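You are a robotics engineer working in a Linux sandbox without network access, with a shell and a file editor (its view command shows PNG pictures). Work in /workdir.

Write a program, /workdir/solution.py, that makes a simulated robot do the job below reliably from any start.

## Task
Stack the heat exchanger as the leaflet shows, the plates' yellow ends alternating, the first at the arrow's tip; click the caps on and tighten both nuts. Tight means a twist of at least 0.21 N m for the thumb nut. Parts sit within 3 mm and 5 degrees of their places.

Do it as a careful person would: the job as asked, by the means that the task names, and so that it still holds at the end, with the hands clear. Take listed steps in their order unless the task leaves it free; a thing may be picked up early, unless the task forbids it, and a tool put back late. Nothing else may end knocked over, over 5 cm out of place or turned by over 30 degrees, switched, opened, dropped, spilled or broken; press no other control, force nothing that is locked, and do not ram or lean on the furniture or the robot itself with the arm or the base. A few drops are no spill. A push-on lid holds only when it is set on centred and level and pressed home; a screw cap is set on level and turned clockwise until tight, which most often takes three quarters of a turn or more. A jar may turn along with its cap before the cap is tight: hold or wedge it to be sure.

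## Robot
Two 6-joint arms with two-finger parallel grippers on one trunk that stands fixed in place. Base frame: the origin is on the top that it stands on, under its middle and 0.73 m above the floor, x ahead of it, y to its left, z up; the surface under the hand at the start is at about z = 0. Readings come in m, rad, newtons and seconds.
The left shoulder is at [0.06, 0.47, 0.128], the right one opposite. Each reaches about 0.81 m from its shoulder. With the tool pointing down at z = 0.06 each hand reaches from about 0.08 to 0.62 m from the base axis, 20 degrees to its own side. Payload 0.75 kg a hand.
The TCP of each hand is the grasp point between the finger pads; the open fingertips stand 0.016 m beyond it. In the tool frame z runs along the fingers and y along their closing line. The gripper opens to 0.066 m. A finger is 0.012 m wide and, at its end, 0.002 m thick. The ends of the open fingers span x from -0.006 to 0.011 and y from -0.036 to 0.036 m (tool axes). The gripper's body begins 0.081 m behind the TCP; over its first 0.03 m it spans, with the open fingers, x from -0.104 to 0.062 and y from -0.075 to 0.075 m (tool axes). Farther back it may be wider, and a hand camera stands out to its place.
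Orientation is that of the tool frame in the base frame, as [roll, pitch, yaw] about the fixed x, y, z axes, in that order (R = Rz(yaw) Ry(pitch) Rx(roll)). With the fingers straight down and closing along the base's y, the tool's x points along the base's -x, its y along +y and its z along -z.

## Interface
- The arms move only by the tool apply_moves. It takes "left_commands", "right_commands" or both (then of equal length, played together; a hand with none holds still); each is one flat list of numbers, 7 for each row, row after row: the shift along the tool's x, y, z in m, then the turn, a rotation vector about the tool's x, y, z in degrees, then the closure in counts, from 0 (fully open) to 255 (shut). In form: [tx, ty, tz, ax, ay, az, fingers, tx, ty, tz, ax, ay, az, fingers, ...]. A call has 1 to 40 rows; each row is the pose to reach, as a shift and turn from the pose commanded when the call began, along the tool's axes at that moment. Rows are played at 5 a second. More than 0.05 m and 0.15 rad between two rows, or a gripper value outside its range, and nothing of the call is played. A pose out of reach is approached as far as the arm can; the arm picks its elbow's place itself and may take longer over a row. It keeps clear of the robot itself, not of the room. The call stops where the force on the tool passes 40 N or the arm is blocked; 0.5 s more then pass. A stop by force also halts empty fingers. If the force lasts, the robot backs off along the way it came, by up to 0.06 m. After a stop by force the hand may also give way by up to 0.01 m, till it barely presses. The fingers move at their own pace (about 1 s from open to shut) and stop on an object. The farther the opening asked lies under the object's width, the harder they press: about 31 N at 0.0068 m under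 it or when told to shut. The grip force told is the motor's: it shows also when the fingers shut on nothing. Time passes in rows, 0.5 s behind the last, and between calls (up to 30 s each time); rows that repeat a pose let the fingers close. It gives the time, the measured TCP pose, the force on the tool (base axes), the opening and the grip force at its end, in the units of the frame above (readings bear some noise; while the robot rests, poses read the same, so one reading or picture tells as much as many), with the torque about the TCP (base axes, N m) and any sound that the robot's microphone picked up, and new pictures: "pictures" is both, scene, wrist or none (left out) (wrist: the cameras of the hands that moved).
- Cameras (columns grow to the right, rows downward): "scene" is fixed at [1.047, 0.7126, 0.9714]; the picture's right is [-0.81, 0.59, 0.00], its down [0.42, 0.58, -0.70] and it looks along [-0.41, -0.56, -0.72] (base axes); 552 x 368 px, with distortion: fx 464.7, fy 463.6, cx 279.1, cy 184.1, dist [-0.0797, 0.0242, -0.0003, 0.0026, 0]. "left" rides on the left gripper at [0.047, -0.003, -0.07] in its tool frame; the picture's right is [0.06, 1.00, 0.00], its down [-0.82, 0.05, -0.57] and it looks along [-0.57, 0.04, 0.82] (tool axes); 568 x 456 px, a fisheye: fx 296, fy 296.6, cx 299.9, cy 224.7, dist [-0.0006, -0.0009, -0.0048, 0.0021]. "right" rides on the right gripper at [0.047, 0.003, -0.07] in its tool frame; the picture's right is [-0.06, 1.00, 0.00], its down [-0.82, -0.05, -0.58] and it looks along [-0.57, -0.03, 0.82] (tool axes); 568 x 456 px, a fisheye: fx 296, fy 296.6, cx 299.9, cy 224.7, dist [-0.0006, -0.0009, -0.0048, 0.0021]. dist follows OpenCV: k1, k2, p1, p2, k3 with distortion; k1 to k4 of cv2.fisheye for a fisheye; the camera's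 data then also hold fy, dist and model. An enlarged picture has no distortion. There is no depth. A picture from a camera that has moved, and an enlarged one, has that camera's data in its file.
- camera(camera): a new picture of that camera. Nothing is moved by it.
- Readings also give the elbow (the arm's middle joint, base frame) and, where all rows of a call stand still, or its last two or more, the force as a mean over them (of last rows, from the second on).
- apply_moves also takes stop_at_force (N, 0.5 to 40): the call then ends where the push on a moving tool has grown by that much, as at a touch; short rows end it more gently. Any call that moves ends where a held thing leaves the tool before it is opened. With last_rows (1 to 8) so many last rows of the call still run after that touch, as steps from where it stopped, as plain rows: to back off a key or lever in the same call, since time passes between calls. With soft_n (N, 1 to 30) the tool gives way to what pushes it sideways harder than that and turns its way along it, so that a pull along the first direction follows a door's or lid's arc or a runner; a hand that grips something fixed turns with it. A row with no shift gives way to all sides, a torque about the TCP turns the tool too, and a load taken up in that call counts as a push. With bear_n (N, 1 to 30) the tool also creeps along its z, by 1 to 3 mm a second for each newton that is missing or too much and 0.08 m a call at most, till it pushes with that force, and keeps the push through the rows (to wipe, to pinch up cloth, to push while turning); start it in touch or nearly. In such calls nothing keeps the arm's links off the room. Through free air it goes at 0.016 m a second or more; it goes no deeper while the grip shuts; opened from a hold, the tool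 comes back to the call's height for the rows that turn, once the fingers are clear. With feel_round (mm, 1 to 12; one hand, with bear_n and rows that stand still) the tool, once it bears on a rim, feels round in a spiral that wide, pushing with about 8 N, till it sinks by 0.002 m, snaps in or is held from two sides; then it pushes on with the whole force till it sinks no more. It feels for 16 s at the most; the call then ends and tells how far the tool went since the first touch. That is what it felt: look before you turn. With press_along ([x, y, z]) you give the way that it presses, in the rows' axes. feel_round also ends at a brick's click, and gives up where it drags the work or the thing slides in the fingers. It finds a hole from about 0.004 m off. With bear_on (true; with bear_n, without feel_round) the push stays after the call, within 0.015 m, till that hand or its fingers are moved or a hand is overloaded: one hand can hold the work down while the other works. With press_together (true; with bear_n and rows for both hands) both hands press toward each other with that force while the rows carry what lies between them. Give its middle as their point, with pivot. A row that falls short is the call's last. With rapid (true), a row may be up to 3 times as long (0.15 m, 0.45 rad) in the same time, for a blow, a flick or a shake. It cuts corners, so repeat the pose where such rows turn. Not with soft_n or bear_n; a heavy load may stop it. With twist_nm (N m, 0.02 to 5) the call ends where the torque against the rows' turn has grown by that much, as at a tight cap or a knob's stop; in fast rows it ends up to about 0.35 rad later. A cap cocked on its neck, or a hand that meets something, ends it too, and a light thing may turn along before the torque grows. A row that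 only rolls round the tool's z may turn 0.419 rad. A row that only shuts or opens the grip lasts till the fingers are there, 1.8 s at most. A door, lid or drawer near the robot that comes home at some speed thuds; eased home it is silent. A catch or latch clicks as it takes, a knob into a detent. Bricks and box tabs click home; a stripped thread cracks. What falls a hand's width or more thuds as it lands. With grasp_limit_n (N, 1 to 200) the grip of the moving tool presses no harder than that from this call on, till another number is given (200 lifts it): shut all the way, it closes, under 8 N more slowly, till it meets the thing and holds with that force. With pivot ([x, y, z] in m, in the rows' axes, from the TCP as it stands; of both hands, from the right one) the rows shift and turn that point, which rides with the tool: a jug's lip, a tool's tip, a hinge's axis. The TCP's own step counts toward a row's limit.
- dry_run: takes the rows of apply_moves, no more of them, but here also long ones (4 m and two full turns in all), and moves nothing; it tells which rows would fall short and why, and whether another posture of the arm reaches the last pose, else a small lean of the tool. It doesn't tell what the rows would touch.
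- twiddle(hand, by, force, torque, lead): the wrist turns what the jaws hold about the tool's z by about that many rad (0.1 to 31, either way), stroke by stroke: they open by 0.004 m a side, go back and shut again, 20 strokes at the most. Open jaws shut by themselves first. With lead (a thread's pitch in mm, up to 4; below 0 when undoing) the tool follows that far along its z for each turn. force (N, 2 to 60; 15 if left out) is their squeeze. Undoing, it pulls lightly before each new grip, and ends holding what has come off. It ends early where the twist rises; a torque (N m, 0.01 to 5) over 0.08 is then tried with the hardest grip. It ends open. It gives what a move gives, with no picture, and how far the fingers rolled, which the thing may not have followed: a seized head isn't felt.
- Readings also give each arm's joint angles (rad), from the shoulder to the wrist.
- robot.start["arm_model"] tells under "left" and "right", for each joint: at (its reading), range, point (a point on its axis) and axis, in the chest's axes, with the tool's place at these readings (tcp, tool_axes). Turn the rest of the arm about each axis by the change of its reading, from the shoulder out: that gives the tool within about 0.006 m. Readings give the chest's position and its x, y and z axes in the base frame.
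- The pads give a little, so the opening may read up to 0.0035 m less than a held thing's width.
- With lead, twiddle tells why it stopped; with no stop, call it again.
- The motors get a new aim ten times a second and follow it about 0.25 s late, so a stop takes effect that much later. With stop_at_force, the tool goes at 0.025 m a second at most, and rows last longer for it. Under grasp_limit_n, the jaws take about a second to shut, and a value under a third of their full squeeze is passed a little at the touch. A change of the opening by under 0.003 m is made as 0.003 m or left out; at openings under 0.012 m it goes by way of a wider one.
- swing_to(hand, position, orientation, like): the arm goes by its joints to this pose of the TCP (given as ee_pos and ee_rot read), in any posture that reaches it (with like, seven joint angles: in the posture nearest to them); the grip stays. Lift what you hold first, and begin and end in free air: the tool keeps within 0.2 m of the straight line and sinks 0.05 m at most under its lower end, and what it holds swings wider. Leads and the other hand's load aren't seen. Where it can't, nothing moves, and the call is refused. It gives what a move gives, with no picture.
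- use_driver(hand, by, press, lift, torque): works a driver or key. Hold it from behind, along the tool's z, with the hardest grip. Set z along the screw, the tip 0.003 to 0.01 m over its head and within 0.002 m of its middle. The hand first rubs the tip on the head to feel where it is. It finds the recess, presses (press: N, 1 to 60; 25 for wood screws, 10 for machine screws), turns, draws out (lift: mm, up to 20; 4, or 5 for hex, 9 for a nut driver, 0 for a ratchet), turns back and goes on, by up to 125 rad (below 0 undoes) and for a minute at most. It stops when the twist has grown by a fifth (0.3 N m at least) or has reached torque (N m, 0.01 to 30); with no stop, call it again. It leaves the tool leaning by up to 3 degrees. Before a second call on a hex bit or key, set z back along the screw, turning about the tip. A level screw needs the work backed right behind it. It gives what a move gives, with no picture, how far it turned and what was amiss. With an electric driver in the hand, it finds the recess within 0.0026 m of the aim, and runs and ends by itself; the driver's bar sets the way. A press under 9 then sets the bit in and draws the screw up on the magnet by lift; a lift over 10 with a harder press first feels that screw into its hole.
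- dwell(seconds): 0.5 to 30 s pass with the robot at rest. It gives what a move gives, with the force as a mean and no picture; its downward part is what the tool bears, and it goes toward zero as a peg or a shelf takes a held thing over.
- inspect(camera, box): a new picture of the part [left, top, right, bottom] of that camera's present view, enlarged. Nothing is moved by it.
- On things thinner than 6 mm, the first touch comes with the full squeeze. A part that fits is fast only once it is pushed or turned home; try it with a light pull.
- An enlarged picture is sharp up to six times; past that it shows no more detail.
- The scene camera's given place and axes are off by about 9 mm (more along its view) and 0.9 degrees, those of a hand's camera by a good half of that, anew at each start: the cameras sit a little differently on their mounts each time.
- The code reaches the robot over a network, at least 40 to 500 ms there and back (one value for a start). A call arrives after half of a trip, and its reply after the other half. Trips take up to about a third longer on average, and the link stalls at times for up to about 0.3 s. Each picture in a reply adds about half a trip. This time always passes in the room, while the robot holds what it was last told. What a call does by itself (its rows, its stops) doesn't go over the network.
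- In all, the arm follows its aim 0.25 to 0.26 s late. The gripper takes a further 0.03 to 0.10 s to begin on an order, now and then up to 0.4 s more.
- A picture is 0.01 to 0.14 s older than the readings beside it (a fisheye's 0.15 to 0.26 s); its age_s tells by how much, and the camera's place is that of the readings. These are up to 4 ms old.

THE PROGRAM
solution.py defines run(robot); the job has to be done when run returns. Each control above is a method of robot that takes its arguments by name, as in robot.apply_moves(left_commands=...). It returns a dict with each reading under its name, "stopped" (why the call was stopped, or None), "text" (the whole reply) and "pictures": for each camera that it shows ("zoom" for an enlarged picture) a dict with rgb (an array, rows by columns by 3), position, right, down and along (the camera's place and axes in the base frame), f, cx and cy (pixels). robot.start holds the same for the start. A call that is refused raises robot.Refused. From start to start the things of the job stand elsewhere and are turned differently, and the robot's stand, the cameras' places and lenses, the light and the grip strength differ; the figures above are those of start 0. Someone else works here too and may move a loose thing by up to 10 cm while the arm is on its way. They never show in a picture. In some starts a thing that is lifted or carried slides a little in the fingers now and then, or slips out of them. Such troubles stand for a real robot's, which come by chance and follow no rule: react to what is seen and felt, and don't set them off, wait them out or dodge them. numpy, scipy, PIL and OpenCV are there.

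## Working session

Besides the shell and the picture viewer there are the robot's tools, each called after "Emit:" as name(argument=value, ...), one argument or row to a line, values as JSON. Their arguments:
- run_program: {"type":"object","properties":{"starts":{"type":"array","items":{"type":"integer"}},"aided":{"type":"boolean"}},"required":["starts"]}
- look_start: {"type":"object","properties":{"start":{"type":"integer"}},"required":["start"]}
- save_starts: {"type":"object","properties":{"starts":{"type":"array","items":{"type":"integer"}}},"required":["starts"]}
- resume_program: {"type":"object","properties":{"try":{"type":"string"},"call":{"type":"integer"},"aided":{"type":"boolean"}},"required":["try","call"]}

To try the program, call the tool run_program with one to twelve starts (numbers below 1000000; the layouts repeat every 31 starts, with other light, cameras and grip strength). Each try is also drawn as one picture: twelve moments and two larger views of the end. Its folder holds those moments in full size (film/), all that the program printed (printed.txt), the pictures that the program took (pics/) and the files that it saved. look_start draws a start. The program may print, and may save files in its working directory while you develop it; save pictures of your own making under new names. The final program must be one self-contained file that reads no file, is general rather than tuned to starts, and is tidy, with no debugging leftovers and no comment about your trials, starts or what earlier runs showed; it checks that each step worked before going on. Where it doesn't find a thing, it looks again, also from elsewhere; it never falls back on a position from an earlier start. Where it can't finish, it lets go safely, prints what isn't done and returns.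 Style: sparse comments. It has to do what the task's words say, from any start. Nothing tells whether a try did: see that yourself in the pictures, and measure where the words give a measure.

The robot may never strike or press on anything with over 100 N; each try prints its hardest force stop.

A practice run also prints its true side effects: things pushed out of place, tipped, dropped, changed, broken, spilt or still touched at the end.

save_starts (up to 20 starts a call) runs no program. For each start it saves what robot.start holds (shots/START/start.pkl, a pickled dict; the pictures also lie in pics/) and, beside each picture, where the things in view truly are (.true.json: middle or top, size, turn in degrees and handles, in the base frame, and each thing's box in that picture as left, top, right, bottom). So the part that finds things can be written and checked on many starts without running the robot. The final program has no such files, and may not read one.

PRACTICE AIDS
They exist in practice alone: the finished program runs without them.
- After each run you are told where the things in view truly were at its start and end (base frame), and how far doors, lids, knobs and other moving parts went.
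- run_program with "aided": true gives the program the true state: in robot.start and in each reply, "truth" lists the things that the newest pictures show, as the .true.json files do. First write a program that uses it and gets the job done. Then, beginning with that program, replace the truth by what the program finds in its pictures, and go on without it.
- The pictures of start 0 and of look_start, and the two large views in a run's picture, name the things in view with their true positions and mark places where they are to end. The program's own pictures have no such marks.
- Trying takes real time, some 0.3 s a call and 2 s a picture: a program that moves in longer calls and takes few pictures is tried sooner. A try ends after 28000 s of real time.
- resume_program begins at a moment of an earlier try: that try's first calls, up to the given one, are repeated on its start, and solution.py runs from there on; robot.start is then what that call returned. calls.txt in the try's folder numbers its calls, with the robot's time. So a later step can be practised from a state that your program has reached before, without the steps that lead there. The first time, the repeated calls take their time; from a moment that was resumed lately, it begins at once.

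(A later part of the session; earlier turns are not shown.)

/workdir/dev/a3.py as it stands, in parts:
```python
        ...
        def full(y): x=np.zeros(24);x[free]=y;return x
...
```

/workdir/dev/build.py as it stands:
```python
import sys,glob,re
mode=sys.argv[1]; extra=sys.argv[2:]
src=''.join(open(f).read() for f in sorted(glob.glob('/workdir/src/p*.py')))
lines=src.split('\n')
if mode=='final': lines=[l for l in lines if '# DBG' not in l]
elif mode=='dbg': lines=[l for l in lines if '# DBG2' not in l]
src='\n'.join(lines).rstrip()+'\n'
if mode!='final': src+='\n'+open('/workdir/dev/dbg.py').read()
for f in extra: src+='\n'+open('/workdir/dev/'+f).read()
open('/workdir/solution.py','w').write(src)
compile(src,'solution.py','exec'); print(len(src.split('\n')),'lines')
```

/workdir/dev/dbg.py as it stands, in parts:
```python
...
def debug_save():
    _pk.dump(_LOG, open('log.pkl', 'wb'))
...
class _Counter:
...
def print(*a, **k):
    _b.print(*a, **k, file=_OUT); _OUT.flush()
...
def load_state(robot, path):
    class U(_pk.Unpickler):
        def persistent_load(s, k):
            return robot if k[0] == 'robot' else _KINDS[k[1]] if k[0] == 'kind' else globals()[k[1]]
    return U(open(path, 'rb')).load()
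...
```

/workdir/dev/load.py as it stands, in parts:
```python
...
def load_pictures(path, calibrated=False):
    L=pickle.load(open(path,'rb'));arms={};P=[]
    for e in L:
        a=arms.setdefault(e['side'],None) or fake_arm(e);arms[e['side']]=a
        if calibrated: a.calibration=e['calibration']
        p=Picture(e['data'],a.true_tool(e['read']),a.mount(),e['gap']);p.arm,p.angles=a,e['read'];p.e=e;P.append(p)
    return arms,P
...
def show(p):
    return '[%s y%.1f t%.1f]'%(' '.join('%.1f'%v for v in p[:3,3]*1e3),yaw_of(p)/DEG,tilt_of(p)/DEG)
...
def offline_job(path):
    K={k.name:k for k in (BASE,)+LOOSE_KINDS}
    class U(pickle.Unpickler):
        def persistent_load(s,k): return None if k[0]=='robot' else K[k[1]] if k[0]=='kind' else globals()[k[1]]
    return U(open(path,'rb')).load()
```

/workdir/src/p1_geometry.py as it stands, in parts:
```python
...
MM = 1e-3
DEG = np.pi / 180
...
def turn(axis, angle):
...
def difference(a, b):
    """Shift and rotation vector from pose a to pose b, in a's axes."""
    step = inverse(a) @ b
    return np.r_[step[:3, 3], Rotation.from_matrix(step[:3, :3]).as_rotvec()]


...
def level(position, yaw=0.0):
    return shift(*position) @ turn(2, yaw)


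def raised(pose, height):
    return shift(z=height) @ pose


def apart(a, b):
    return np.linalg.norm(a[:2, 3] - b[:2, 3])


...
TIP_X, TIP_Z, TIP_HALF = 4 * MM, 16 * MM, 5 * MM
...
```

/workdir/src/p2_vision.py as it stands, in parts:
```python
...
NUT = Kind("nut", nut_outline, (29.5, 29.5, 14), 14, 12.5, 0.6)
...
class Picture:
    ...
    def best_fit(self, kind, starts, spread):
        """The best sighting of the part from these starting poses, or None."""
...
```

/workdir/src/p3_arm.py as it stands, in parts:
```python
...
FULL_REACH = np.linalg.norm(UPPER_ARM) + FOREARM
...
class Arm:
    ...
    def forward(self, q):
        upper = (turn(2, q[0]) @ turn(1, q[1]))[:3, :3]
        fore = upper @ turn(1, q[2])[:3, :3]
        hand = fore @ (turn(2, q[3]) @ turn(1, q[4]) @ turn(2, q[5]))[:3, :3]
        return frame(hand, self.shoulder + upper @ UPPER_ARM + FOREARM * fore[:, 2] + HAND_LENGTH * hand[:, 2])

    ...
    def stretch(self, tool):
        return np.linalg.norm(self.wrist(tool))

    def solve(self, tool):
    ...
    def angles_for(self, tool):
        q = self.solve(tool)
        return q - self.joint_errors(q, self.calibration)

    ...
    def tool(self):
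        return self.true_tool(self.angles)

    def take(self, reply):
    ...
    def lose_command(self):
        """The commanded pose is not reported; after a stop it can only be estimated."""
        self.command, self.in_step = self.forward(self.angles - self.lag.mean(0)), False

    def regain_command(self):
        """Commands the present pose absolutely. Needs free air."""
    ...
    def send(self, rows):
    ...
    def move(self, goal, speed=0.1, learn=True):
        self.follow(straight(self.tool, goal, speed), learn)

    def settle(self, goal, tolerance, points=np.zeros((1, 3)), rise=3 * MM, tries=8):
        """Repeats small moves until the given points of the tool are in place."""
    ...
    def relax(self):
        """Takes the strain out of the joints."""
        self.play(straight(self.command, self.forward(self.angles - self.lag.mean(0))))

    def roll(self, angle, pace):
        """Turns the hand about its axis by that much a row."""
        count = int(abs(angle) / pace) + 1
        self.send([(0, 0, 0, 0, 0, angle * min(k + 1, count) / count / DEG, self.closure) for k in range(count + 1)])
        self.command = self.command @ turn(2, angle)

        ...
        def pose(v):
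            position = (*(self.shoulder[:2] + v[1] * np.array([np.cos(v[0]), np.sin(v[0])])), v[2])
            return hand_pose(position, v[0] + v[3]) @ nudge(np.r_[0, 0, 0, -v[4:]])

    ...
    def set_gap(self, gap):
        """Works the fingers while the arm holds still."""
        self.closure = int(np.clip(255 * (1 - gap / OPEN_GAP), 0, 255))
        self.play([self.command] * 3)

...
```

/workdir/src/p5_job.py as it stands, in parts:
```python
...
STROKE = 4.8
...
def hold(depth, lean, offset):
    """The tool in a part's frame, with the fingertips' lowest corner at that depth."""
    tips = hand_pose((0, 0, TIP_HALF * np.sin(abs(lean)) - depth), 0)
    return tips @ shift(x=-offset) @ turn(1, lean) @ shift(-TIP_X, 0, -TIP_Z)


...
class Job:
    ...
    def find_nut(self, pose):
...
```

View /tmp/m.png

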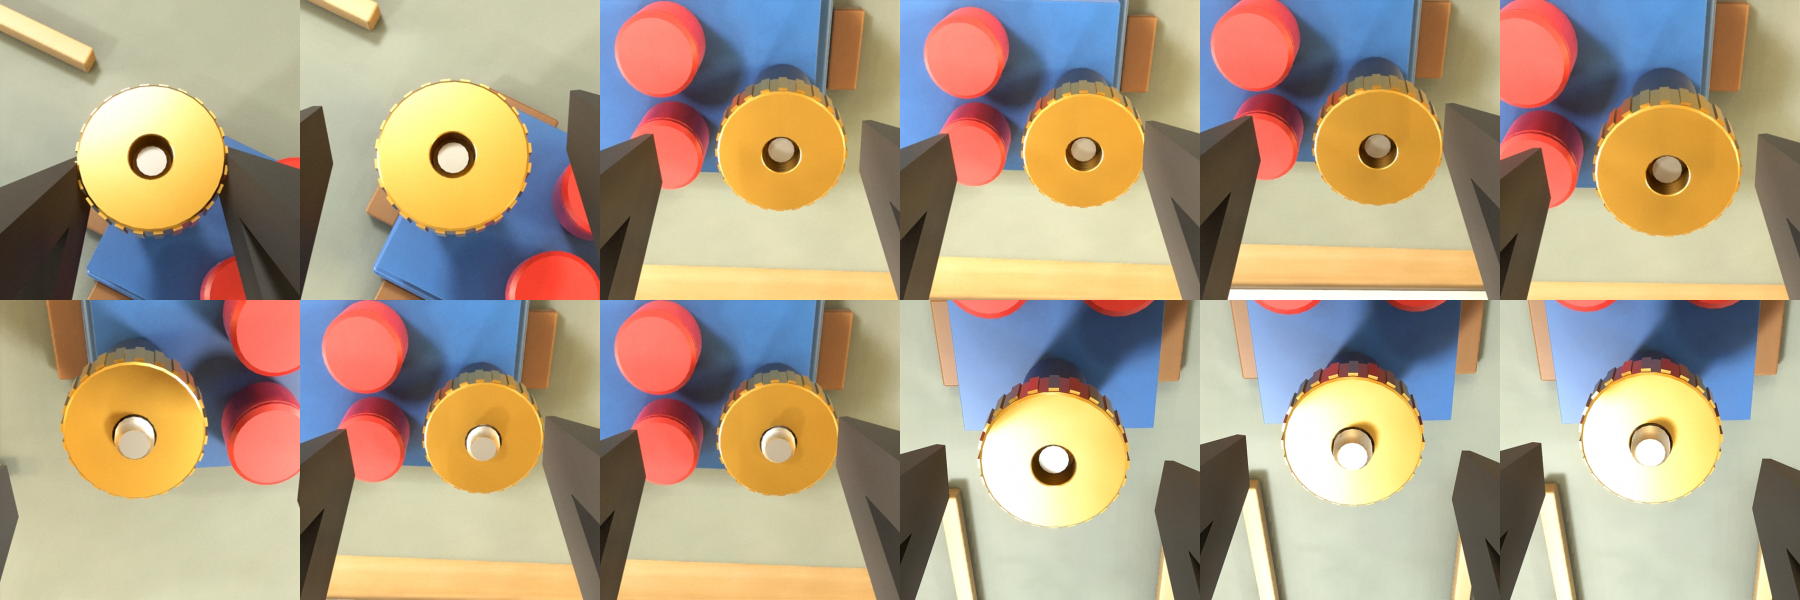

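```bash
cd /workdir && for s in 100 101 102 103 104 105 106 107 108 109 110 111; do echo "$s $(grep -h 'fingers \[' runs/028_start$s/out.txt | tr -s ' ' | tr '\n' ' ') $(grep -h 'views' runs/028_start$s/out.txt)"; done; sed -n 3,14p runs/028_start100/out.txt; grep -n "turn " runs/028_start100/out.txt | head -12; grep "## state" runs/028_start104/out.txt | tail -9 | tr '\n' ' '; sed -n 612,640p runs/028_start104/calls.txt | tr '\n' ';'
```

```text
100  fingers [ 0.2 0.7 -4.6 2.1 9.5 -5.1] 0.88  fingers [ 0.8 0.3 2.1 3. 9.3 -3.4] 0.91     54 views, 10 landmarks, misfit 0.21 0.69 mat 0.0078
101  fingers [ 3.3 -2.6 0.2 4.8 10. -5.3] 0.90  fingers [-4.2 2.1 3.9 -1.6 9.7 3.2] 0.90     63 views, 10 landmarks, misfit 0.16 0.57 mat 0.0104
102  fingers [ 7.3 -0.3 -8. -0.6 11.7 2.3] 0.86  fingers [-1. -1.3 0.9 4.3 10.8 -3.8] 0.87     58 views, 10 landmarks, misfit 0.18 0.69 mat 0.0122
103  fingers [ 3.3 -0.9 -5. -0.2 10.1 1.9] 0.87  fingers [ 3.6 0.1 -4. -1.3 9.6 3.4] 0.88     59 views, 10 landmarks, misfit 0.16 0.63 mat 0.0111
104  fingers [ 3.9 -2.6 -7.4 -6.5 9.3 12.1] 0.90  fingers [ 2.4 -2.1 -5. 8.5 10.2 -7.1] 0.87     50 views, 10 landmarks, misfit 0.17 0.61 mat 0.0128
105  fingers [-2. -1. 4.4 -2.1 9.6 4.2] 0.94  fingers [ 2.9 0.5 1.4 -0.9 8.2 -0.3] 0.85     54 views, 9 landmarks, misfit 0.18 0.96 mat 0.0128
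106  fingers [-2.2 -2.6 -0.3 0.3 10.7 0.1] 0.91  fingers [-11. 3.1 14.2 1.5 8.3 -2. ] 0.88     54 views, 10 landmarks, misfit 0.16 0.60 mat 0.0113
107  fingers [-5. 2.9 5.5 -1.4 10. 1. ] 0.93  fingers [ 2.5 1.5 -0.4 -2. 8.6 6.3] 0.90     56 views, 11 landmarks, misfit 0.19 0.77 mat 0.0126
108  fingers [ 7. -1. -10. -2.5 11.2 7.6] 0.87  fingers [-6.1 0.1 3.5 -0.8 8.9 3.5] 0.89     57 views, 10 landmarks, misfit 0.17 0.63 mat 0.0112
109  fingers [ 1.4 -8.3 -2.1 4.8 12.5 1.9] 0.87  fingers [-0.7 0.6 -6.7 -1.8 10.5 4.1] 0.94     59 views, 11 landmarks, misfit 0.15 0.59 mat 0.0111
110  fingers [ 3.1 3.2 -10. -2.4 11.1 0.1] 0.88  fingers [-3.8 -4.7 7.5 0.7 10. 0.4] 0.93     53 views, 11 landmarks, misfit 0.19 0.63 mat 0.0107
111  fingers [-0.1 -0.6 -1.7 2.6 9.9 -2.7] 0.90  fingers [ 6.3 3. -4.4 1.5 10.5 -1.3] 0.87     62 views, 10 landmarks, misfit 0.18 0.60 mat 0.0114
   calibration left [ -3.6  11.7  -4.2  69.5  12.9 -16.1 -16.2 -36.6   2.   -0.4  -1.3  -3.3   4.1 -10.1   5.4   5.9]
   calibration right [ 39.4  16.4  -4.7 -53.4 -88.2  34.9   0.2 -11.2  -5.6  -0.6  -0.5   1.6  -1.1  -4.4   2.2   4.9]
   54 views, 10 landmarks, misfit 0.21 0.69 mat 0.0078
   stock plate [8, 7, 6, 6, 6, 5, 5, 5, 4]
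   stock cover [6]
   stock cap [8, 8, 7, 7]
   stock sleeve [8, 6]
   stock nut [7, 6, 1]
   base [-0.7 -0.7  1.  -3.1 -0.1  4.8] s0.87 v1.00
   base [-0.3  0.1  0.2 -1.   0.4  0.2] s0.85 v1.00
## state 55_done t=164.6
plate 0: left cost 34 [414.9 364.4 20.8 y-179.0 t0.0] lean 8 t=164.6
231:   turn 0.12 twist -0.02 walk 0.4 gap 27.4 z 102.2 force [-4. -6. -4.]
232:   turn 1.60 twist 0.02 walk 1.8 gap 27.4 z 103.6 force [-1. -2. -4.]
233:   turn 1.60 twist -0.04 walk 2.3 gap 27.4 z 104.1 force [-1. -2. -3.]
234:   turn 1.48 twist 0.02 walk 1.1 gap 27.4 z 104.1 force [-4. -5. -2.]
235:   turn 1.60 twist -0.02 walk 1.0 gap 27.4 z 99.8 force [-3. -4.  0.]
236:   turn 1.60 twist 0.01 walk 1.5 gap 27.4 z 98.5 force [-4. -4. -3.]
237:   turn 1.60 twist 0.02 walk 1.5 gap 27.4 z 99.6 force [-1. -0. -1.]
238:   turn 1.60 twist -0.00 walk 0.3 gap 27.8 z 95.2 force [-1. -1. -1.]
239:   turn 1.60 twist 0.04 walk 0.3 gap 27.8 z 94.9 force [ 1.  0. -0.]
240:   turn 1.60 twist 0.01 walk 0.6 gap 27.7 z 93.9 force [2. 2. 1.]
241:   turn 1.60 twist 0.01 walk 0.6 gap 27.8 z 98.7 force [3. 1. 3.]
242:   turn 1.60 twist 0.02 walk 0.5 gap 27.8 z 97.2 force [-4. -6. -7.]
## state 321_done t=643.5 ## state 347_done t=685.5 ## state 369_done t=716.2 ## state 389_done t=752.8 ## state 411_done t=791.6 ## state 433_done t=830.4 ## state 452_done t=868.3 ## state 556_done t=1031.0 ## state 699_done t=1283.6 612 1133.0 s apply_moves;613 1133.8 s apply_moves;614 1135.2 s apply_moves;615 1138.4 s apply_moves;616 1140.0 s apply_moves;617 1140.8 s apply_moves;618 1143.1 s apply_moves;619 1145.1 s apply_moves;620 1147.1 s apply_moves;621 1147.9 s apply_moves;622 1149.3 s apply_moves;623 1152.5 s apply_moves;624 1154.1 s apply_moves;625 1154.9 s apply_moves;626 1156.9 s apply_moves;627 1159.0 s apply_moves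;628 1161.0 s apply_moves;629 1161.8 s apply_moves;630 1163.2 s apply_moves;631 1166.4 s apply_moves;632 1167.7 s apply_moves;633 1169.0 s apply_moves;634 1170.2 s apply_moves;635 1171.8 s apply_moves;636 1172.6 s apply_moves;637 1174.4 s apply_moves;638 1176.6 s apply_moves;639 1178.6 s apply_moves;640 1179.4 s swing_to;
```

```bash
cd /workdir && cat > /tmp/b.py <<'E'
exec(open('/workdir/dev/load.py').read())
arms,P=load_pictures('/workdir/runs/028_start100/log.pkl',True)
f=sorted(glob.glob('runs/028_start100/state_*_done.pkl'),key=lambda f:int(f.split('_')[-2]))[-1]
j=offline_job(f);print(f,show(j.base.pose),[show(j.arms[1].aim_off@p.pose) for p in j.fitted[-2:]])
for i in range(130,147):
    p=P[i]
    if p.fisheye: continue
    best=None
    for dx in (-6,0,6):
        for dy in (-6,0,6):
            for z in (.115,.108):
                g=level((*(p.pose[:3,3]+p.pose[:3,2]*(z-.005-p.pose[2,3])/p.pose[2,2])[:2],z))
                c=np.linalg.solve(np.array([[p.focal[0],0,p.centre[0]],[0,p.focal[1],p.centre[1]],[0,0,1]]),[284,284,1]);d=p.pose[:3,:3]@c
                g=level((*(p.pose[:3,3]+d*(z-.005-p.pose[2,3])/d[2])[:2]+np.array([dx,dy])*MM,z))
                s=p.best_fit(NUT,[g],np.r_[4*MM,4*MM,6*MM,np.full(3,DEG)])
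                if s and (best is None or s.score>best.score): best=s
    print(i,show(p.tool),np.round(p.angles,2),best and (show(best.pose),round(best.score,2)))
E
python3 /tmp/b.py
```

```text
runs/028_start100/state_462_done.pkl [420.4 36.7 21.8 y-89.0 t0.0] ['[421.5 -32.6 116.8 y-88.8 t0.2]', '[418.5 107.4 116.8 y-88.8 t0.2]']
130 [421.3 -39.1 143.0 y91.4 t172.2] [0.8  0.71 0.76 0.15 1.65 2.36] ('[421.3 -33.6 139.8 y-0.0 t0.4]', np.float64(0.67))
131 [421.4 -38.1 120.7 y91.4 t172.0] [0.8  0.7  0.85 0.15 1.56 2.35] ('[421.3 -32.8 117.0 y-0.0 t0.2]', np.float64(0.8))
132 [420.6 -40.3 155.6 y91.2 t172.2] [0.8  0.71 0.71 0.15 1.7  2.36] ('[421.8 -32.5 116.1 y0.0 t0.1]', np.float64(0.67))
134 [622.8 -301.6 36.8 y-59.9 t140.3] [ 0.47  0.93  0.83 -0.65  1.49 -1.48] None
135 [405.5 100.5 136.8 y30.8 t140.7] [ 1.09  0.79  0.77 -0.38  1.1  -2.46] ('[418.0 108.0 135.3 y0.0 t0.2]', np.float64(0.8))
136 [406.3 100.4 126.5 y30.6 t139.7] [ 1.09  0.78  0.83 -0.4   1.04 -2.42] ('[418.8 107.9 125.5 y-0.0 t0.2]', np.float64(0.77))
137 [406.6 100.6 147.7 y30.4 t139.9] [ 1.09  0.78  0.75 -0.38  1.11 -2.46] ('[418.9 107.9 147.0 y-0.0 t0.3]', np.float64(0.81))
138 [405.3 99.6 117.3 y31.1 t140.2] [ 1.09  0.78  0.86 -0.41  1.03 -2.42] ('[418.0 107.3 116.2 y0.0 t0.2]', np.float64(0.78))
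139 [406.7 100.1 147.3 y30.8 t140.3] [ 1.09  0.79  0.74 -0.38  1.13 -2.47] ('[418.3 106.7 116.9 y0.0 t0.3]', np.float64(0.82))
140 [422.5 -33.8 135.1 y5.6 t179.7] [ 0.84  0.94  0.34  0.05  1.94 -2.4 ] ('[417.8 -39.0 102.1 y-0.0 t0.6]', np.float64(0.78))
141 [420.4 -31.8 130.1 y6.0 t179.0] [ 0.84  0.97  0.29  0.05  1.97 -2.4 ] ('[417.0 -40.7 100.2 y0.0 t0.4]', np.float64(0.74))
142 [422.1 -32.1 126.2 y5.8 t178.9] [ 0.84  0.97  0.3   0.05  1.96 -2.4 ] ('[418.1 -38.8 102.9 y-0.0 t0.8]', np.float64(0.91))
143 [421.6 -32.5 139.7 y5.9 t179.9] [ 0.84  1.    0.2   0.06  2.02 -2.4 ] ('[419.8 -35.8 114.9 y-0.0 t0.1]', np.float64(0.85))
144 [422.6 -32.3 136.3 y-178.7 t179.8] [0.84 0.97 0.27 0.05 1.98 0.82] ('[417.2 -36.5 101.0 y-0.0 t0.3]', np.float64(0.64))
145 [421.4 -31.7 130.8 y6.0 t179.2] [ 0.84  0.98  0.27  0.06  1.98 -2.4 ] ('[416.5 -40.8 93.6 y0.0 t0.5]', np.float64(0.72))
146 [421.9 -30.4 132.3 y5.9 t179.7] [ 0.84  0.99  0.25  0.05  1.98 -2.4 ] ('[417.2 -39.9 95.2 y0.0 t0.6]', np.float64(0.69))
```

```bash
cd /workdir && cat > /tmp/b.py <<'E'
exec(open('/workdir/dev/load.py').read())
arms,P=load_pictures('/workdir/runs/028_start100/log.pkl',True)
for i in range(136,147):
    p=P[i];a=p.arm
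    cam=a.forward(p.angles)@a.given_mount
    print(i,np.round((np.array(p.data['position'])-cam[:3,3])*1e3,1),p.data.get('age_s'),round(a.stretch(a.forward(p.angles)),4),round(a.stretch(p.tool),4),FULL_REACH)
for s in range(100,112):
    arms,P=load_pictures(f'/workdir/runs/028_start{s}/log.pkl',True)
    d=[np.linalg.norm(np.array(p.data['position'])-(p.arm.forward(p.angles)@p.arm.given_mount)[:3,3])*1e3 for p in P]
    print(s,'max',np.round(sorted(zip(d,range(999)))[-4:],1).tolist(),'min elbow',np.round(sorted((p.angles[2],i) for i,p in enumerate(P))[:4],2).tolist())
E
python3 /tmp/b.py; python3 - <<'E'
import pickle
d=pickle.load(open(sorted(__import__('glob').glob('/workdir/shots/*/start.pkl'))[0],'rb'))
print(d['arm_model']['right'])
E
```

```text
136 [-0.6  1.3 -0.2] 0.207 0.5755 0.5759 0.6059411708155671
137 [-0.3  1.1 -0.1] 0.192 0.5826 0.5829 0.6059411708155671
138 [-0.2  1.6  0.1] 0.208 0.5735 0.5739 0.6059411708155671
139 [-0.8  1.3  0.3] 0.194 0.5835 0.5839 0.6059411708155671
140 [-0.5  1.8  1.7] 0.21 0.6045 0.6046 0.6059411708155671
141 [-0.3  1.4  0.2] 0.181 0.6053 0.6053 0.6059411708155671
142 [-0.1  1.5  0.1] 0.183 0.6051 0.6052 0.6059411708155671
143 [-0.5  1.2  0.1] 0.201 0.6059 0.6059 0.6059411708155671
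144 [0.2 0.1 0.2] 0.197 0.6055 0.6056 0.6059411708155671
145 [-0.4  1.6  5.6] 0.191 0.6055 0.6056 0.6059411708155671
146 [-0.4  1.2  3. ] 0.202 0.6058 0.6058 0.6059411708155671
100 max [[1.8, 101.0], [2.5, 140.0], [3.2, 146.0], [5.8, 145.0]] min elbow [[0.2, 143.0], [0.25, 146.0], [0.27, 144.0], [0.27, 145.0]]
101 max [[1.7, 73.0], [1.7, 139.0], [1.7, 13.0], [2.3, 104.0]] min elbow [[0.43, 145.0], [0.49, 148.0], [0.49, 147.0], [0.52, 146.0]]
102 max [[1.6, 142.0], [1.7, 106.0], [2.0, 121.0], [3.1, 141.0]] min elbow [[0.3, 141.0], [0.37, 142.0], [0.61, 38.0], [0.66, 39.0]]
103 max [[1.7, 60.0], [1.8, 59.0], [1.8, 9.0], [1.8, 20.0]] min elbow [[0.57, 108.0], [0.63, 136.0], [0.64, 129.0], [0.66, 115.0]]
104 max [[2.2, 102.0], [2.3, 74.0], [2.3, 100.0], [2.5, 59.0]] min elbow [[0.58, 137.0], [0.59, 138.0], [0.66, 108.0], [0.67, 38.0]]
105 max [[2.1, 144.0], [2.2, 47.0], [2.2, 46.0], [2.3, 143.0]] min elbow [[0.33, 143.0], [0.41, 144.0], [0.6, 40.0], [0.61, 116.0]]
106 max [[1.6, 133.0], [1.6, 61.0], [1.8, 137.0], [2.0, 131.0]] min elbow [[0.49, 139.0], [0.55, 140.0], [0.6, 38.0], [0.68, 39.0]]
107 max [[1.9, 20.0], [2.0, 137.0], [2.0, 59.0], [2.2, 138.0]] min elbow [[0.49, 138.0], [0.49, 137.0], [0.61, 38.0], [0.63, 105.0]]
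108 max [[1.3, 87.0], [1.3, 14.0], [1.4, 111.0], [1.4, 20.0]] min elbow [[0.35, 92.0], [0.41, 94.0], [0.44, 60.0], [0.49, 104.0]]
109 max [[1.7, 132.0], [1.7, 141.0], [1.7, 133.0], [1.7, 59.0]] min elbow [[0.54, 144.0], [0.55, 145.0], [0.6, 103.0], [0.63, 38.0]]
110 max [[1.3, 9.0], [1.4, 124.0], [1.4, 136.0], [1.6, 73.0]] min elbow [[0.62, 136.0], [0.66, 108.0], [0.67, 137.0], [0.67, 135.0]]
111 max [[1.8, 153.0], [1.9, 143.0], [2.0, 155.0], [2.0, 119.0]] min elbow [[0.5, 156.0], [0.52, 157.0], [0.57, 38.0], [0.63, 39.0]]
{'at': [0.91385, 0.36617, 0.0, 0.96779, 0.0007, 1.8209, 0.91089], 'range': [[-3.05433, 3.05433], [-1.81514, 1.22173], [0.0, 0.0], [0.03491, 3.10669], [-3.05433, 3.05433], [-1.8326, 2.19911], [-3.05433, 3.05433]], 'point': [[0.06, -0.47, -0.048], [0.06, -0.47, 0.0], [0.06, -0.47, 0.0], [0.1596, -0.3409, 0.2588], [0.2783, -0.187, 0.3058], [0.3377, -0.11, 0.3293], [0.3368, -0.1111, 0.2245]], 'axis': [[0.0, 0.0, 1.0], [-0.7918, 0.6108, 0.0], [0.0, 0.0, 0.0], [-0.7918, 0.6108, 0.0], [0.5937, 0.7697, 0.2347], [-0.7919, 0.6106, 0.0007], [-0.0086, -0.0101, -0.9999]], 'slides': [False, False, False, False, False, False, False], 'tcp': [0.336, -0.112, 0.1295], 'tool_axes': [[-1.0, -0.0023, 0.0079], [-0.0024, 0.9999, -0.0101], [-0.0078, -0.0101, -0.9999]]}
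```

```bash
cd /workdir && cat > dev/e16.py <<'E'
def true_nut(job,arm):
    t=job.robot.camera(camera=arm.side)['truth']
    t=t if isinstance(t,list) else t.get('things',t)
    n=[x for x in t if 'nut' in str(x.get('name',x))]
    try:
        x=min(n,key=lambda x:abs(x['centre'][1]-arm.tool[1,3]));return 'yaw %s'%([v for k,v in x.items() if 'turn' in k or 'yaw' in k])
    except Exception as e: return str(n)[:100]
def grip_nut(job,arm,pose,depth,start=-STROKE/2):
    def goal_for(pose):
        goal=level(pose[:3,3])@hold(depth,0,-TIP_X);return goal@turn(2,start-arm.angles_for(goal)[5])
    arm.roll(start-arm.solve(arm.command)[5],.41)
    arm.settle(goal_for(pose),.8*MM,rise=1.5*MM)
    pose=job.find_nut(pose)
    arm.settle(goal_for(pose),.6*MM,rise=1.5*MM)
    arm.set_gap(0);arm.relax()
    print('gripped',round(arm.gap*1e3,1),arm.reply[arm.side+'_grasp_force'],np.round((arm.tool[:3,3]-goal_for(pose)[:3,3])*1e3,1),true_nut(job,arm))
    return pose
def steps(job,arm,step,most,rest=1):
    p0=arm.tool;done=0
    while done<most:
        n=int(abs(step)/.3)+1;q=arm.angles[5]
        arm.send([(0,0,0,0,0,step*min(k+1,n)/n/DEG,255) for k in range(n+rest)]);arm.command=arm.command@turn(2,step);done+=abs(step)
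        off=difference(p0,arm.tool)
        print('  step %.2f twist %.2f dq %.0f moved %.0f'%(step,arm.twist,1e3*(arm.solve(arm.command)[5]-arm.angles[5]),(arm.angles[5]-q)/DEG),'off',np.round((arm.tool[:3,3]-p0[:3,3])*1e3,1),'gap %.1f'%(arm.gap*1e3),np.round(arm.force),true_nut(job,arm))
        if apart(p0,arm.tool)>3.5*MM: break
    arm.relax();arm.set_gap(50*MM)
def run(robot):
    import traceback
    job=load_state(_Counter(robot),'/workdir/runs/028_start104/state_556_done.pkl');job.robot.n=620
    try:
        arm=job.arm=job.arms[0]
        for a in job.arms: a.take(robot.start)
        arm.lose_command();arm.closure=255;arm.set_gap(50*MM);arm.move(raised(arm.tool,.03));arm.regain_command()
        pose=job.find_nut(raised(arm.aim_off@job.fitted[-1].pose,-5*MM))
        for k in range(4):
            print('== grip',k);pose=grip_nut(job,arm,pose,11*MM);steps(job,arm,.28,4.7,rest=0 if k%2==0 else 1)
        for depth,step,start in ((14,.12,-2.4),(11,.12,-.5),(14,.28,1)):
            print('== back');pose=grip_nut(job,arm,pose,depth*MM,1.5);steps(job,arm,-.75,1.4)
            print('== again',depth,step,start);pose=grip_nut(job,arm,pose,depth*MM,start);steps(job,arm,step,1.9,rest=0)
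    except Exception: print(traceback.format_exc()); _b.print(traceback.format_exc()[-200:])
    debug_save()
E
python3 dev/build.py dbg e16.py
```

```text
1526 lines
```

Emit:
resume_program(
  try="028_start104",
  call=620,
  aided=true,
)

```text
start 104: the program ran to its end; ended at 1332 s after 246 calls; force stops 0; side effects: none; picture: runs/029_start104/film.png
truly, at the start (base frame, m): chevron plate middle [0.415, -0.13, 0.023], turned 180.0 degrees; chevron plate middle [0.415, -0.213, 0.023], turned 180.0 degrees; chevron plate middle [0.415, -0.296, 0.023], turned 0.0 degrees; chevron plate middle [0.415, -0.379, 0.023], turned 180.0 degrees; chevron plate middle [0.415, 0.19, 0.023], turned 0.0 degrees; chevron plate middle [0.415, 0.273, 0.023], turned 180.0 degrees; chevron plate middle [0.415, 0.356, 0.023], turned 0.0 degrees; chevron plate middle [0.415, 0.439, 0.023], turned 0.0 degrees; chevron plate middle [0.58, -0.07, 0.023], turned 90.0 degrees; cover plate middle [0.58, 0.13, 0.033], turned 90.0 degrees; spacer sleeve middle [0.555, -0.21, 0.025], turned 90.0 degrees; spacer sleeve middle [0.555, -0.265, 0.025], turned 90.0 degrees; thumb nut middle [0.555, -0.325, 0.019], turned 90.0 degrees; thumb nut middle [0.617, -0.325, 0.019], turned 90.0 degrees; port cap middle [0.55, 0.27, 0.021], turned 90.0 degrees; port cap middle [0.55, 0.325, 0.021], turned 90.0 degrees
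truly, at the end (base frame, m): chevron plate middle [0.415, 0.03, 0.047], turned -91.0 degrees; chevron plate middle [0.415, 0.03, 0.055], turned -90.0 degrees; chevron plate middle [0.415, 0.03, 0.039], turned -91.0 degrees; chevron plate middle [0.415, 0.03, 0.043], turned 89.0 degrees; chevron plate middle [0.415, 0.031, 0.059], turned 89.0 degrees; chevron plate middle [0.415, 0.03, 0.032], turned -91.0 degrees; chevron plate middle [0.415, 0.03, 0.051], turned 89.0 degrees; chevron plate middle [0.414, 0.03, 0.028], turned 90.0 degrees; chevron plate middle [0.415, 0.031, 0.035], turned 89.0 degrees; cover plate middle [0.415, 0.031, 0.073], turned 90.0 degrees; spacer sleeve middle [0.416, 0.1, 0.084], turned -167.0 degrees; spacer sleeve middle [0.415, -0.04, 0.084], turned -2.0 degrees; thumb nut middle [0.415, -0.04, 0.104], turned -59.0 degrees; thumb nut middle [0.415, 0.1, 0.104], turned -48.0 degrees; port cap middle [0.401, 0.068, 0.08], turned 149.0 degrees; port cap middle [0.429, 0.068, 0.08], turned 74.0 degrees
```

```bash
cd /workdir; cut -c1-150 runs/029_start104/out.txt
```

```text
   nut [422.0 95.0 114.1 y-91.3 t0.2] 0.86 over base 87.3
== grip 0
   nut [420.8 94.2 113.6 y-91.3 t0.3] 0.78 over base 86.8
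gripped 27.4 28.4 [ 0.2  0.2 -0.4] yaw [-85.0]
  step 0.28 twist 0.01 dq 12 moved 15 off [-0.1  0.1 -0.1] gap 27.4 [-2.  0.  0.] yaw [-100.0]
  step 0.28 twist 0.08 dq 13 moved 16 off [-0.3  0.2 -0.1] gap 27.4 [-2.  2.  1.] yaw [-116.0]
  step 0.28 twist 0.05 dq 12 moved 16 off [-0.4  0.4 -0.2] gap 27.4 [-2.  1. -1.] yaw [-132.0]
  step 0.28 twist 0.05 dq 13 moved 16 off [-0.4  0.6 -0.2] gap 27.4 [-1.  2.  1.] yaw [-148.0]
  step 0.28 twist 0.01 dq 14 moved 16 off [-0.6  0.5 -0.4] gap 27.4 [-1.  2. -1.] yaw [-164.0]
  step 0.28 twist 0.04 dq 13 moved 16 off [-0.6  0.6 -0.4] gap 27.4 [-5.  5. -5.] yaw [-180.0]
  step 0.28 twist 0.05 dq 15 moved 16 off [-0.4  0.8 -0.4] gap 27.4 [-4.  4. -4.] yaw [164.0]
  step 0.28 twist 0.08 dq 16 moved 16 off [-0.3  1.  -0.5] gap 27.4 [-3.  5. -4.] yaw [148.0]
  step 0.28 twist 0.06 dq 11 moved 16 off [-0.   1.2 -0.5] gap 27.4 [-2.  2. -4.] yaw [132.0]
  step 0.28 twist 0.10 dq 13 moved 16 off [ 0.2  1.4 -0.6] gap 27.4 [ 2. -0.  2.] yaw [116.0]
  step 0.28 twist 0.10 dq 12 moved 16 off [ 0.4  1.4 -0.7] gap 27.4 [ 2. -1.  2.] yaw [100.0]
  step 0.28 twist 0.06 dq 19 moved 16 off [ 0.5  1.5 -0.5] gap 27.4 [ 1. -1. -2.] yaw [85.0]
  step 0.28 twist 0.12 dq 15 moved 16 off [ 0.7  1.4 -0.7] gap 27.4 [ 1.  0. -0.] yaw [69.0]
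  step 0.28 twist 0.14 dq 20 moved 16 off [ 0.8  1.2 -0.6] gap 27.4 [ 0. -1. -7.] yaw [53.0]
  step 0.28 twist 0.12 dq 18 moved 16 off [ 1.   1.1 -0.7] gap 27.4 [ 3. -3. -0.] yaw [37.0]
  step 0.28 twist 0.09 dq 18 moved 16 off [ 1.1  0.6 -0.9] gap 27.4 [ 1. -1. -5.] yaw [21.0]
  step 0.28 twist 0.11 dq 20 moved 16 off [ 1.1  0.3 -1. ] gap 27.4 [ 2. -2. -3.] yaw [5.0]
== grip 1
   nut [421.0 94.0 112.8 y-91.3 t0.4] 0.74 over base 86.0
gripped 27.4 27.8 [-0.1  1.2  0.3] yaw [6.0]
  step 0.28 twist 0.14 dq 12 moved 15 off [ 0.1  0.1 -0.1] gap 27.4 [ 0. -1.  0.] yaw [-9.0]
  step 0.28 twist 0.09 dq 18 moved 16 off [ 0.2  0.1 -0.1] gap 27.4 [ 4. -4.  2.] yaw [-24.0]
  step 0.28 twist 0.16 dq 15 moved 16 off [ 0.2  0.1 -0.2] gap 27.4 [ 1. -1.  0.] yaw [-40.0]
  step 0.28 twist 0.43 dq 35 moved 15 off [-0.2 -0.3 -0.1] gap 27.6 [-2.  1.  1.] yaw [-48.0]
  step 0.28 twist 0.20 dq 20 moved 17 off [-3.  -0.2 -0.2] gap 26.9 [-6.  3.  0.] yaw [-48.0]
  step 0.28 twist 0.06 dq 10 moved 17 off [-5.4  1.3  0.2] gap 25.1 [-10.   9.   5.] yaw [-48.0]
== grip 2
   nut [421.8 93.8 112.7 y-91.3 t0.4] 0.78 over base 85.9
gripped 27.4 27.6 [-0.  -0.3  1.3] yaw [-48.0]
  step 0.28 twist 0.09 dq 16 moved 15 off [-1.4 -1.5 -0. ] gap 27.6 [-4.  0.  0.] yaw [-48.0]
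  step 0.28 twist -0.05 dq 12 moved 16 off [-5.  -4.5 -0. ] gap 25.3 [-5.  1. -1.] yaw [-48.0]
== grip 3
   nut [421.7 94.2 112.7 y-91.3 t0.3] 0.72 over base 85.9
gripped 27.1 28.2 [ 0.2 -0.3 -0.6] yaw [-48.0]
  step 0.28 twist 0.08 dq 8 moved 16 off [-1.4 -1.5  0. ] gap 27.4 [-1. -1. -0.] yaw [-48.0]
  step 0.28 twist 0.23 dq 16 moved 16 off [-4.6 -4.9  0.3] gap 25.8 [-5. -1. -0.] yaw [-48.0]
== back
   nut [422.8 95.9 112.3 y-91.3 t0.1] 0.62 over base 85.6
gripped 28.1 28.4 [-0.1  0.   0.3] yaw [-48.0]
  step -0.75 twist -0.18 dq -16 moved -42 off [-0.5  0.2  0.1] gap 28.1 [ 1. -2.  4.] yaw [-7.0]
  step -0.75 twist -0.10 dq -13 moved -43 off [-1.  -0.1  0.4] gap 28.1 [-3.  3.  0.] yaw [36.0]
== again 14 0.12 -2.4
   nut [421.6 94.4 112.7 y-91.3 t0.2] 0.72 over base 85.9
gripped 27.4 28.2 [ 0.2 -0.2 -0.8] yaw [36.0]
  step 0.12 twist 0.15 dq 21 moved 6 off [-0.1 -0.   0. ] gap 27.4 [-1.  2. -5.] yaw [31.0]
  step 0.12 twist 0.14 dq 14 moved 7 off [-0.2 -0.1 -0.1] gap 27.4 [-1. -0. -1.] yaw [24.0]
  step 0.12 twist 0.12 dq 12 moved 7 off [-0.4 -0.1 -0.1] gap 27.4 [-0.  1.  0.] yaw [17.0]
  step 0.12 twist 0.11 dq 16 moved 7 off [-0.4 -0.1 -0.1] gap 27.1 [-2.  1. -2.] yaw [11.0]
  step 0.12 twist 0.14 dq 19 moved 7 off [-0.6  0.1 -0.3] gap 27.1 [0. 0. 3.] yaw [4.0]
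  step 0.12 twist 0.15 dq 16 moved 7 off [-0.7  0.2 -0.3] gap 27.1 [ 1. -1.  5.] yaw [-3.0]
  step 0.12 twist 0.14 dq 15 moved 7 off [-0.8  0.3 -0.4] gap 27.1 [ 0. -1.  6.] yaw [-10.0]
  step 0.12 twist 0.17 dq 18 moved 7 off [-0.8  0.3 -0.3] gap 27.1 [-3.  3. -2.] yaw [-16.0]
  step 0.12 twist 0.19 dq 18 moved 7 off [-0.9  0.5 -0.3] gap 27.1 [-3.  3.  1.] yaw [-23.0]
  step 0.12 twist 0.21 dq 22 moved 7 off [-0.9  0.6 -0.4] gap 27.1 [-2.  3.  1.] yaw [-29.0]
  step 0.12 twist 0.19 dq 18 moved 7 off [-0.9  0.7 -0.5] gap 27.1 [-2.  2.  1.] yaw [-36.0]
  step 0.12 twist 0.19 dq 23 moved 7 off [-0.8  0.8 -0.5] gap 27.1 [-2.  2. -0.] yaw [-42.0]
  step 0.12 twist 0.28 dq 22 moved 7 off [-0.7  0.8 -0.5] gap 27.1 [-2.  2. -3.] yaw [-48.0]
  step 0.12 twist 0.43 dq 33 moved 6 off [-0.7  0.9 -0.5] gap 27.6 [-3.  3.  1.] yaw [-48.0]
  step 0.12 twist 0.39 dq 36 moved 7 off [-1.9  1.4 -0.5] gap 27.8 [-6.  6.  1.] yaw [-48.0]
  step 0.12 twist 0.31 dq 30 moved 7 off [-2.3  2.3 -0.4] gap 27.1 [-7.  7.  4.] yaw [-48.0]
== back
   nut [423.0 95.4 112.3 y-91.3 t0.2] 0.68 over base 85.6
gripped 28.1 28.4 [0.4 1.  0.6] yaw [-48.0]
  step -0.75 twist -0.08 dq -15 moved -42 off [-1.   0.5 -0.1] gap 28.1 [ 1. -1.  6.] yaw [-6.0]
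  step -0.75 twist -0.14 dq -10 moved -43 off [-2.3  0.3  0.1] gap 28.1 [-1.  2.  2.] yaw [37.0]
== again 11 0.12 -0.5
   nut [421.7 95.3 112.3 y-91.3 t0.7] 0.68 over base 85.6
gripped 28.1 27.8 [-0.2 -0.   0.4] yaw [37.0]
  step 0.12 twist 0.12 dq 15 moved 6 off [ 0.1 -0.1  0.1] gap 28.1 [-2.  2. -0.] yaw [31.0]
  step 0.12 twist 0.13 dq 14 moved 7 off [ 0.1 -0.1  0.1] gap 28.1 [-2.  3. -0.] yaw [24.0]
  step 0.12 twist 0.12 dq 14 moved 7 off [0.1 0.1 0. ] gap 28.1 [ 4. -1.  0.] yaw [17.0]
  step 0.12 twist 0.17 dq 16 moved 7 off [ 0.1  0.1 -0.1] gap 28.1 [ 2. -2. -1.] yaw [9.0]
  step 0.12 twist 0.14 dq 14 moved 7 off [ 0.2  0.1 -0. ] gap 28.1 [-3.  2. -1.] yaw [3.0]
  step 0.12 twist 0.17 dq 17 moved 7 off [0.2 0.1 0. ] gap 28.1 [-2.  2.  0.] yaw [-4.0]
  step 0.12 twist 0.20 dq 16 moved 7 off [ 0.3  0.1 -0.1] gap 28.1 [-1.  3.  0.] yaw [-11.0]
  step 0.12 twist 0.19 dq 17 moved 7 off [ 0.3  0.2 -0.1] gap 28.1 [-2.  2. -1.] yaw [-18.0]
  step 0.12 twist 0.14 dq 15 moved 7 off [ 0.4  0.2 -0.1] gap 28.1 [-2.  2.  0.] yaw [-25.0]
  step 0.12 twist 0.15 dq 14 moved 7 off [ 0.4  0.2 -0.1] gap 28.1 [-1.  2.  0.] yaw [-32.0]
  step 0.12 twist 0.22 dq 17 moved 7 off [ 0.5  0.3 -0.2] gap 28.1 [ 3. -2. -0.] yaw [-38.0]
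  step 0.12 twist 0.19 dq 20 moved 7 off [ 0.5  0.3 -0.2] gap 28.1 [ 3. -2.  0.] yaw [-45.0]
  step 0.12 twist 0.22 dq 19 moved 7 off [ 0.6  0.4 -0.2] gap 28.1 [ 2. -0.  1.] yaw [-48.0]
  step 0.12 twist 0.16 dq 16 moved 7 off [ 1.2  1.1 -0.1] gap 27.4 [2. 1. 1.] yaw [-48.0]
  step 0.12 twist 0.32 dq 28 moved 6 off [ 1.2  1.1 -0.1] gap 27.4 [ 2. -0. -0.] yaw [-48.0]
  step 0.12 twist 0.32 dq 23 moved 7 off [2. 2. 0.] gap 27.6 [ 5. -1. -0.] yaw [-48.0]
== back
   nut [422.7 95.6 112.5 y-91.3 t0.2] 0.6 over base 85.8
gripped 28.1 28.3 [ 0.1  0.2 -1.3] yaw [-48.0]
  step -0.75 twist -0.16 dq -17 moved -42 off [-0.5  0.3  0.2] gap 28.1 [ 0. -0.  1.] yaw [-6.0]
  step -0.75 twist -0.11 dq -14 moved -43 off [-1.3 -0.2  0.5] gap 28.1 [-2.  2. -0.] yaw [37.0]
== again 14 0.28 1
   nut [422.4 95.5 111.8 y-91.3 t0.7] 0.61 over base 85.0
gripped 28.1 27.6 [-0.1 -0.   0.7] yaw [37.0]
  step 0.28 twist 0.13 dq 14 moved 15 off [ 0.1 -0.1  0. ] gap 28.1 [ 0. -1. -8.] yaw [21.0]
  step 0.28 twist 0.15 dq 19 moved 16 off [ 0.2 -0.1 -0.1] gap 28.1 [ 3. -2. -0.] yaw [6.0]
  step 0.28 twist 0.12 dq 15 moved 16 off [ 0.3 -0.3 -0.1] gap 28.1 [-1.  1. -9.] yaw [-10.0]
  step 0.28 twist 0.18 dq 15 moved 16 off [ 0.2 -0.3 -0.2] gap 28.1 [ 3. -5. -3.] yaw [-27.0]
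  step 0.28 twist 0.15 dq 12 moved 16 off [ 0.2 -0.4 -0.2] gap 28.1 [ 1. -2. -6.] yaw [-43.0]
  step 0.28 twist 0.11 dq 15 moved 16 off [-0.3 -0.4 -0.4] gap 27.8 [-2.  1. -3.] yaw [-48.0]
  step 0.28 twist 0.42 dq 38 moved 15 off [ 0.5 -0.7 -0.2] gap 27.6 [ 3. -3. -2.] yaw [-48.0]
```

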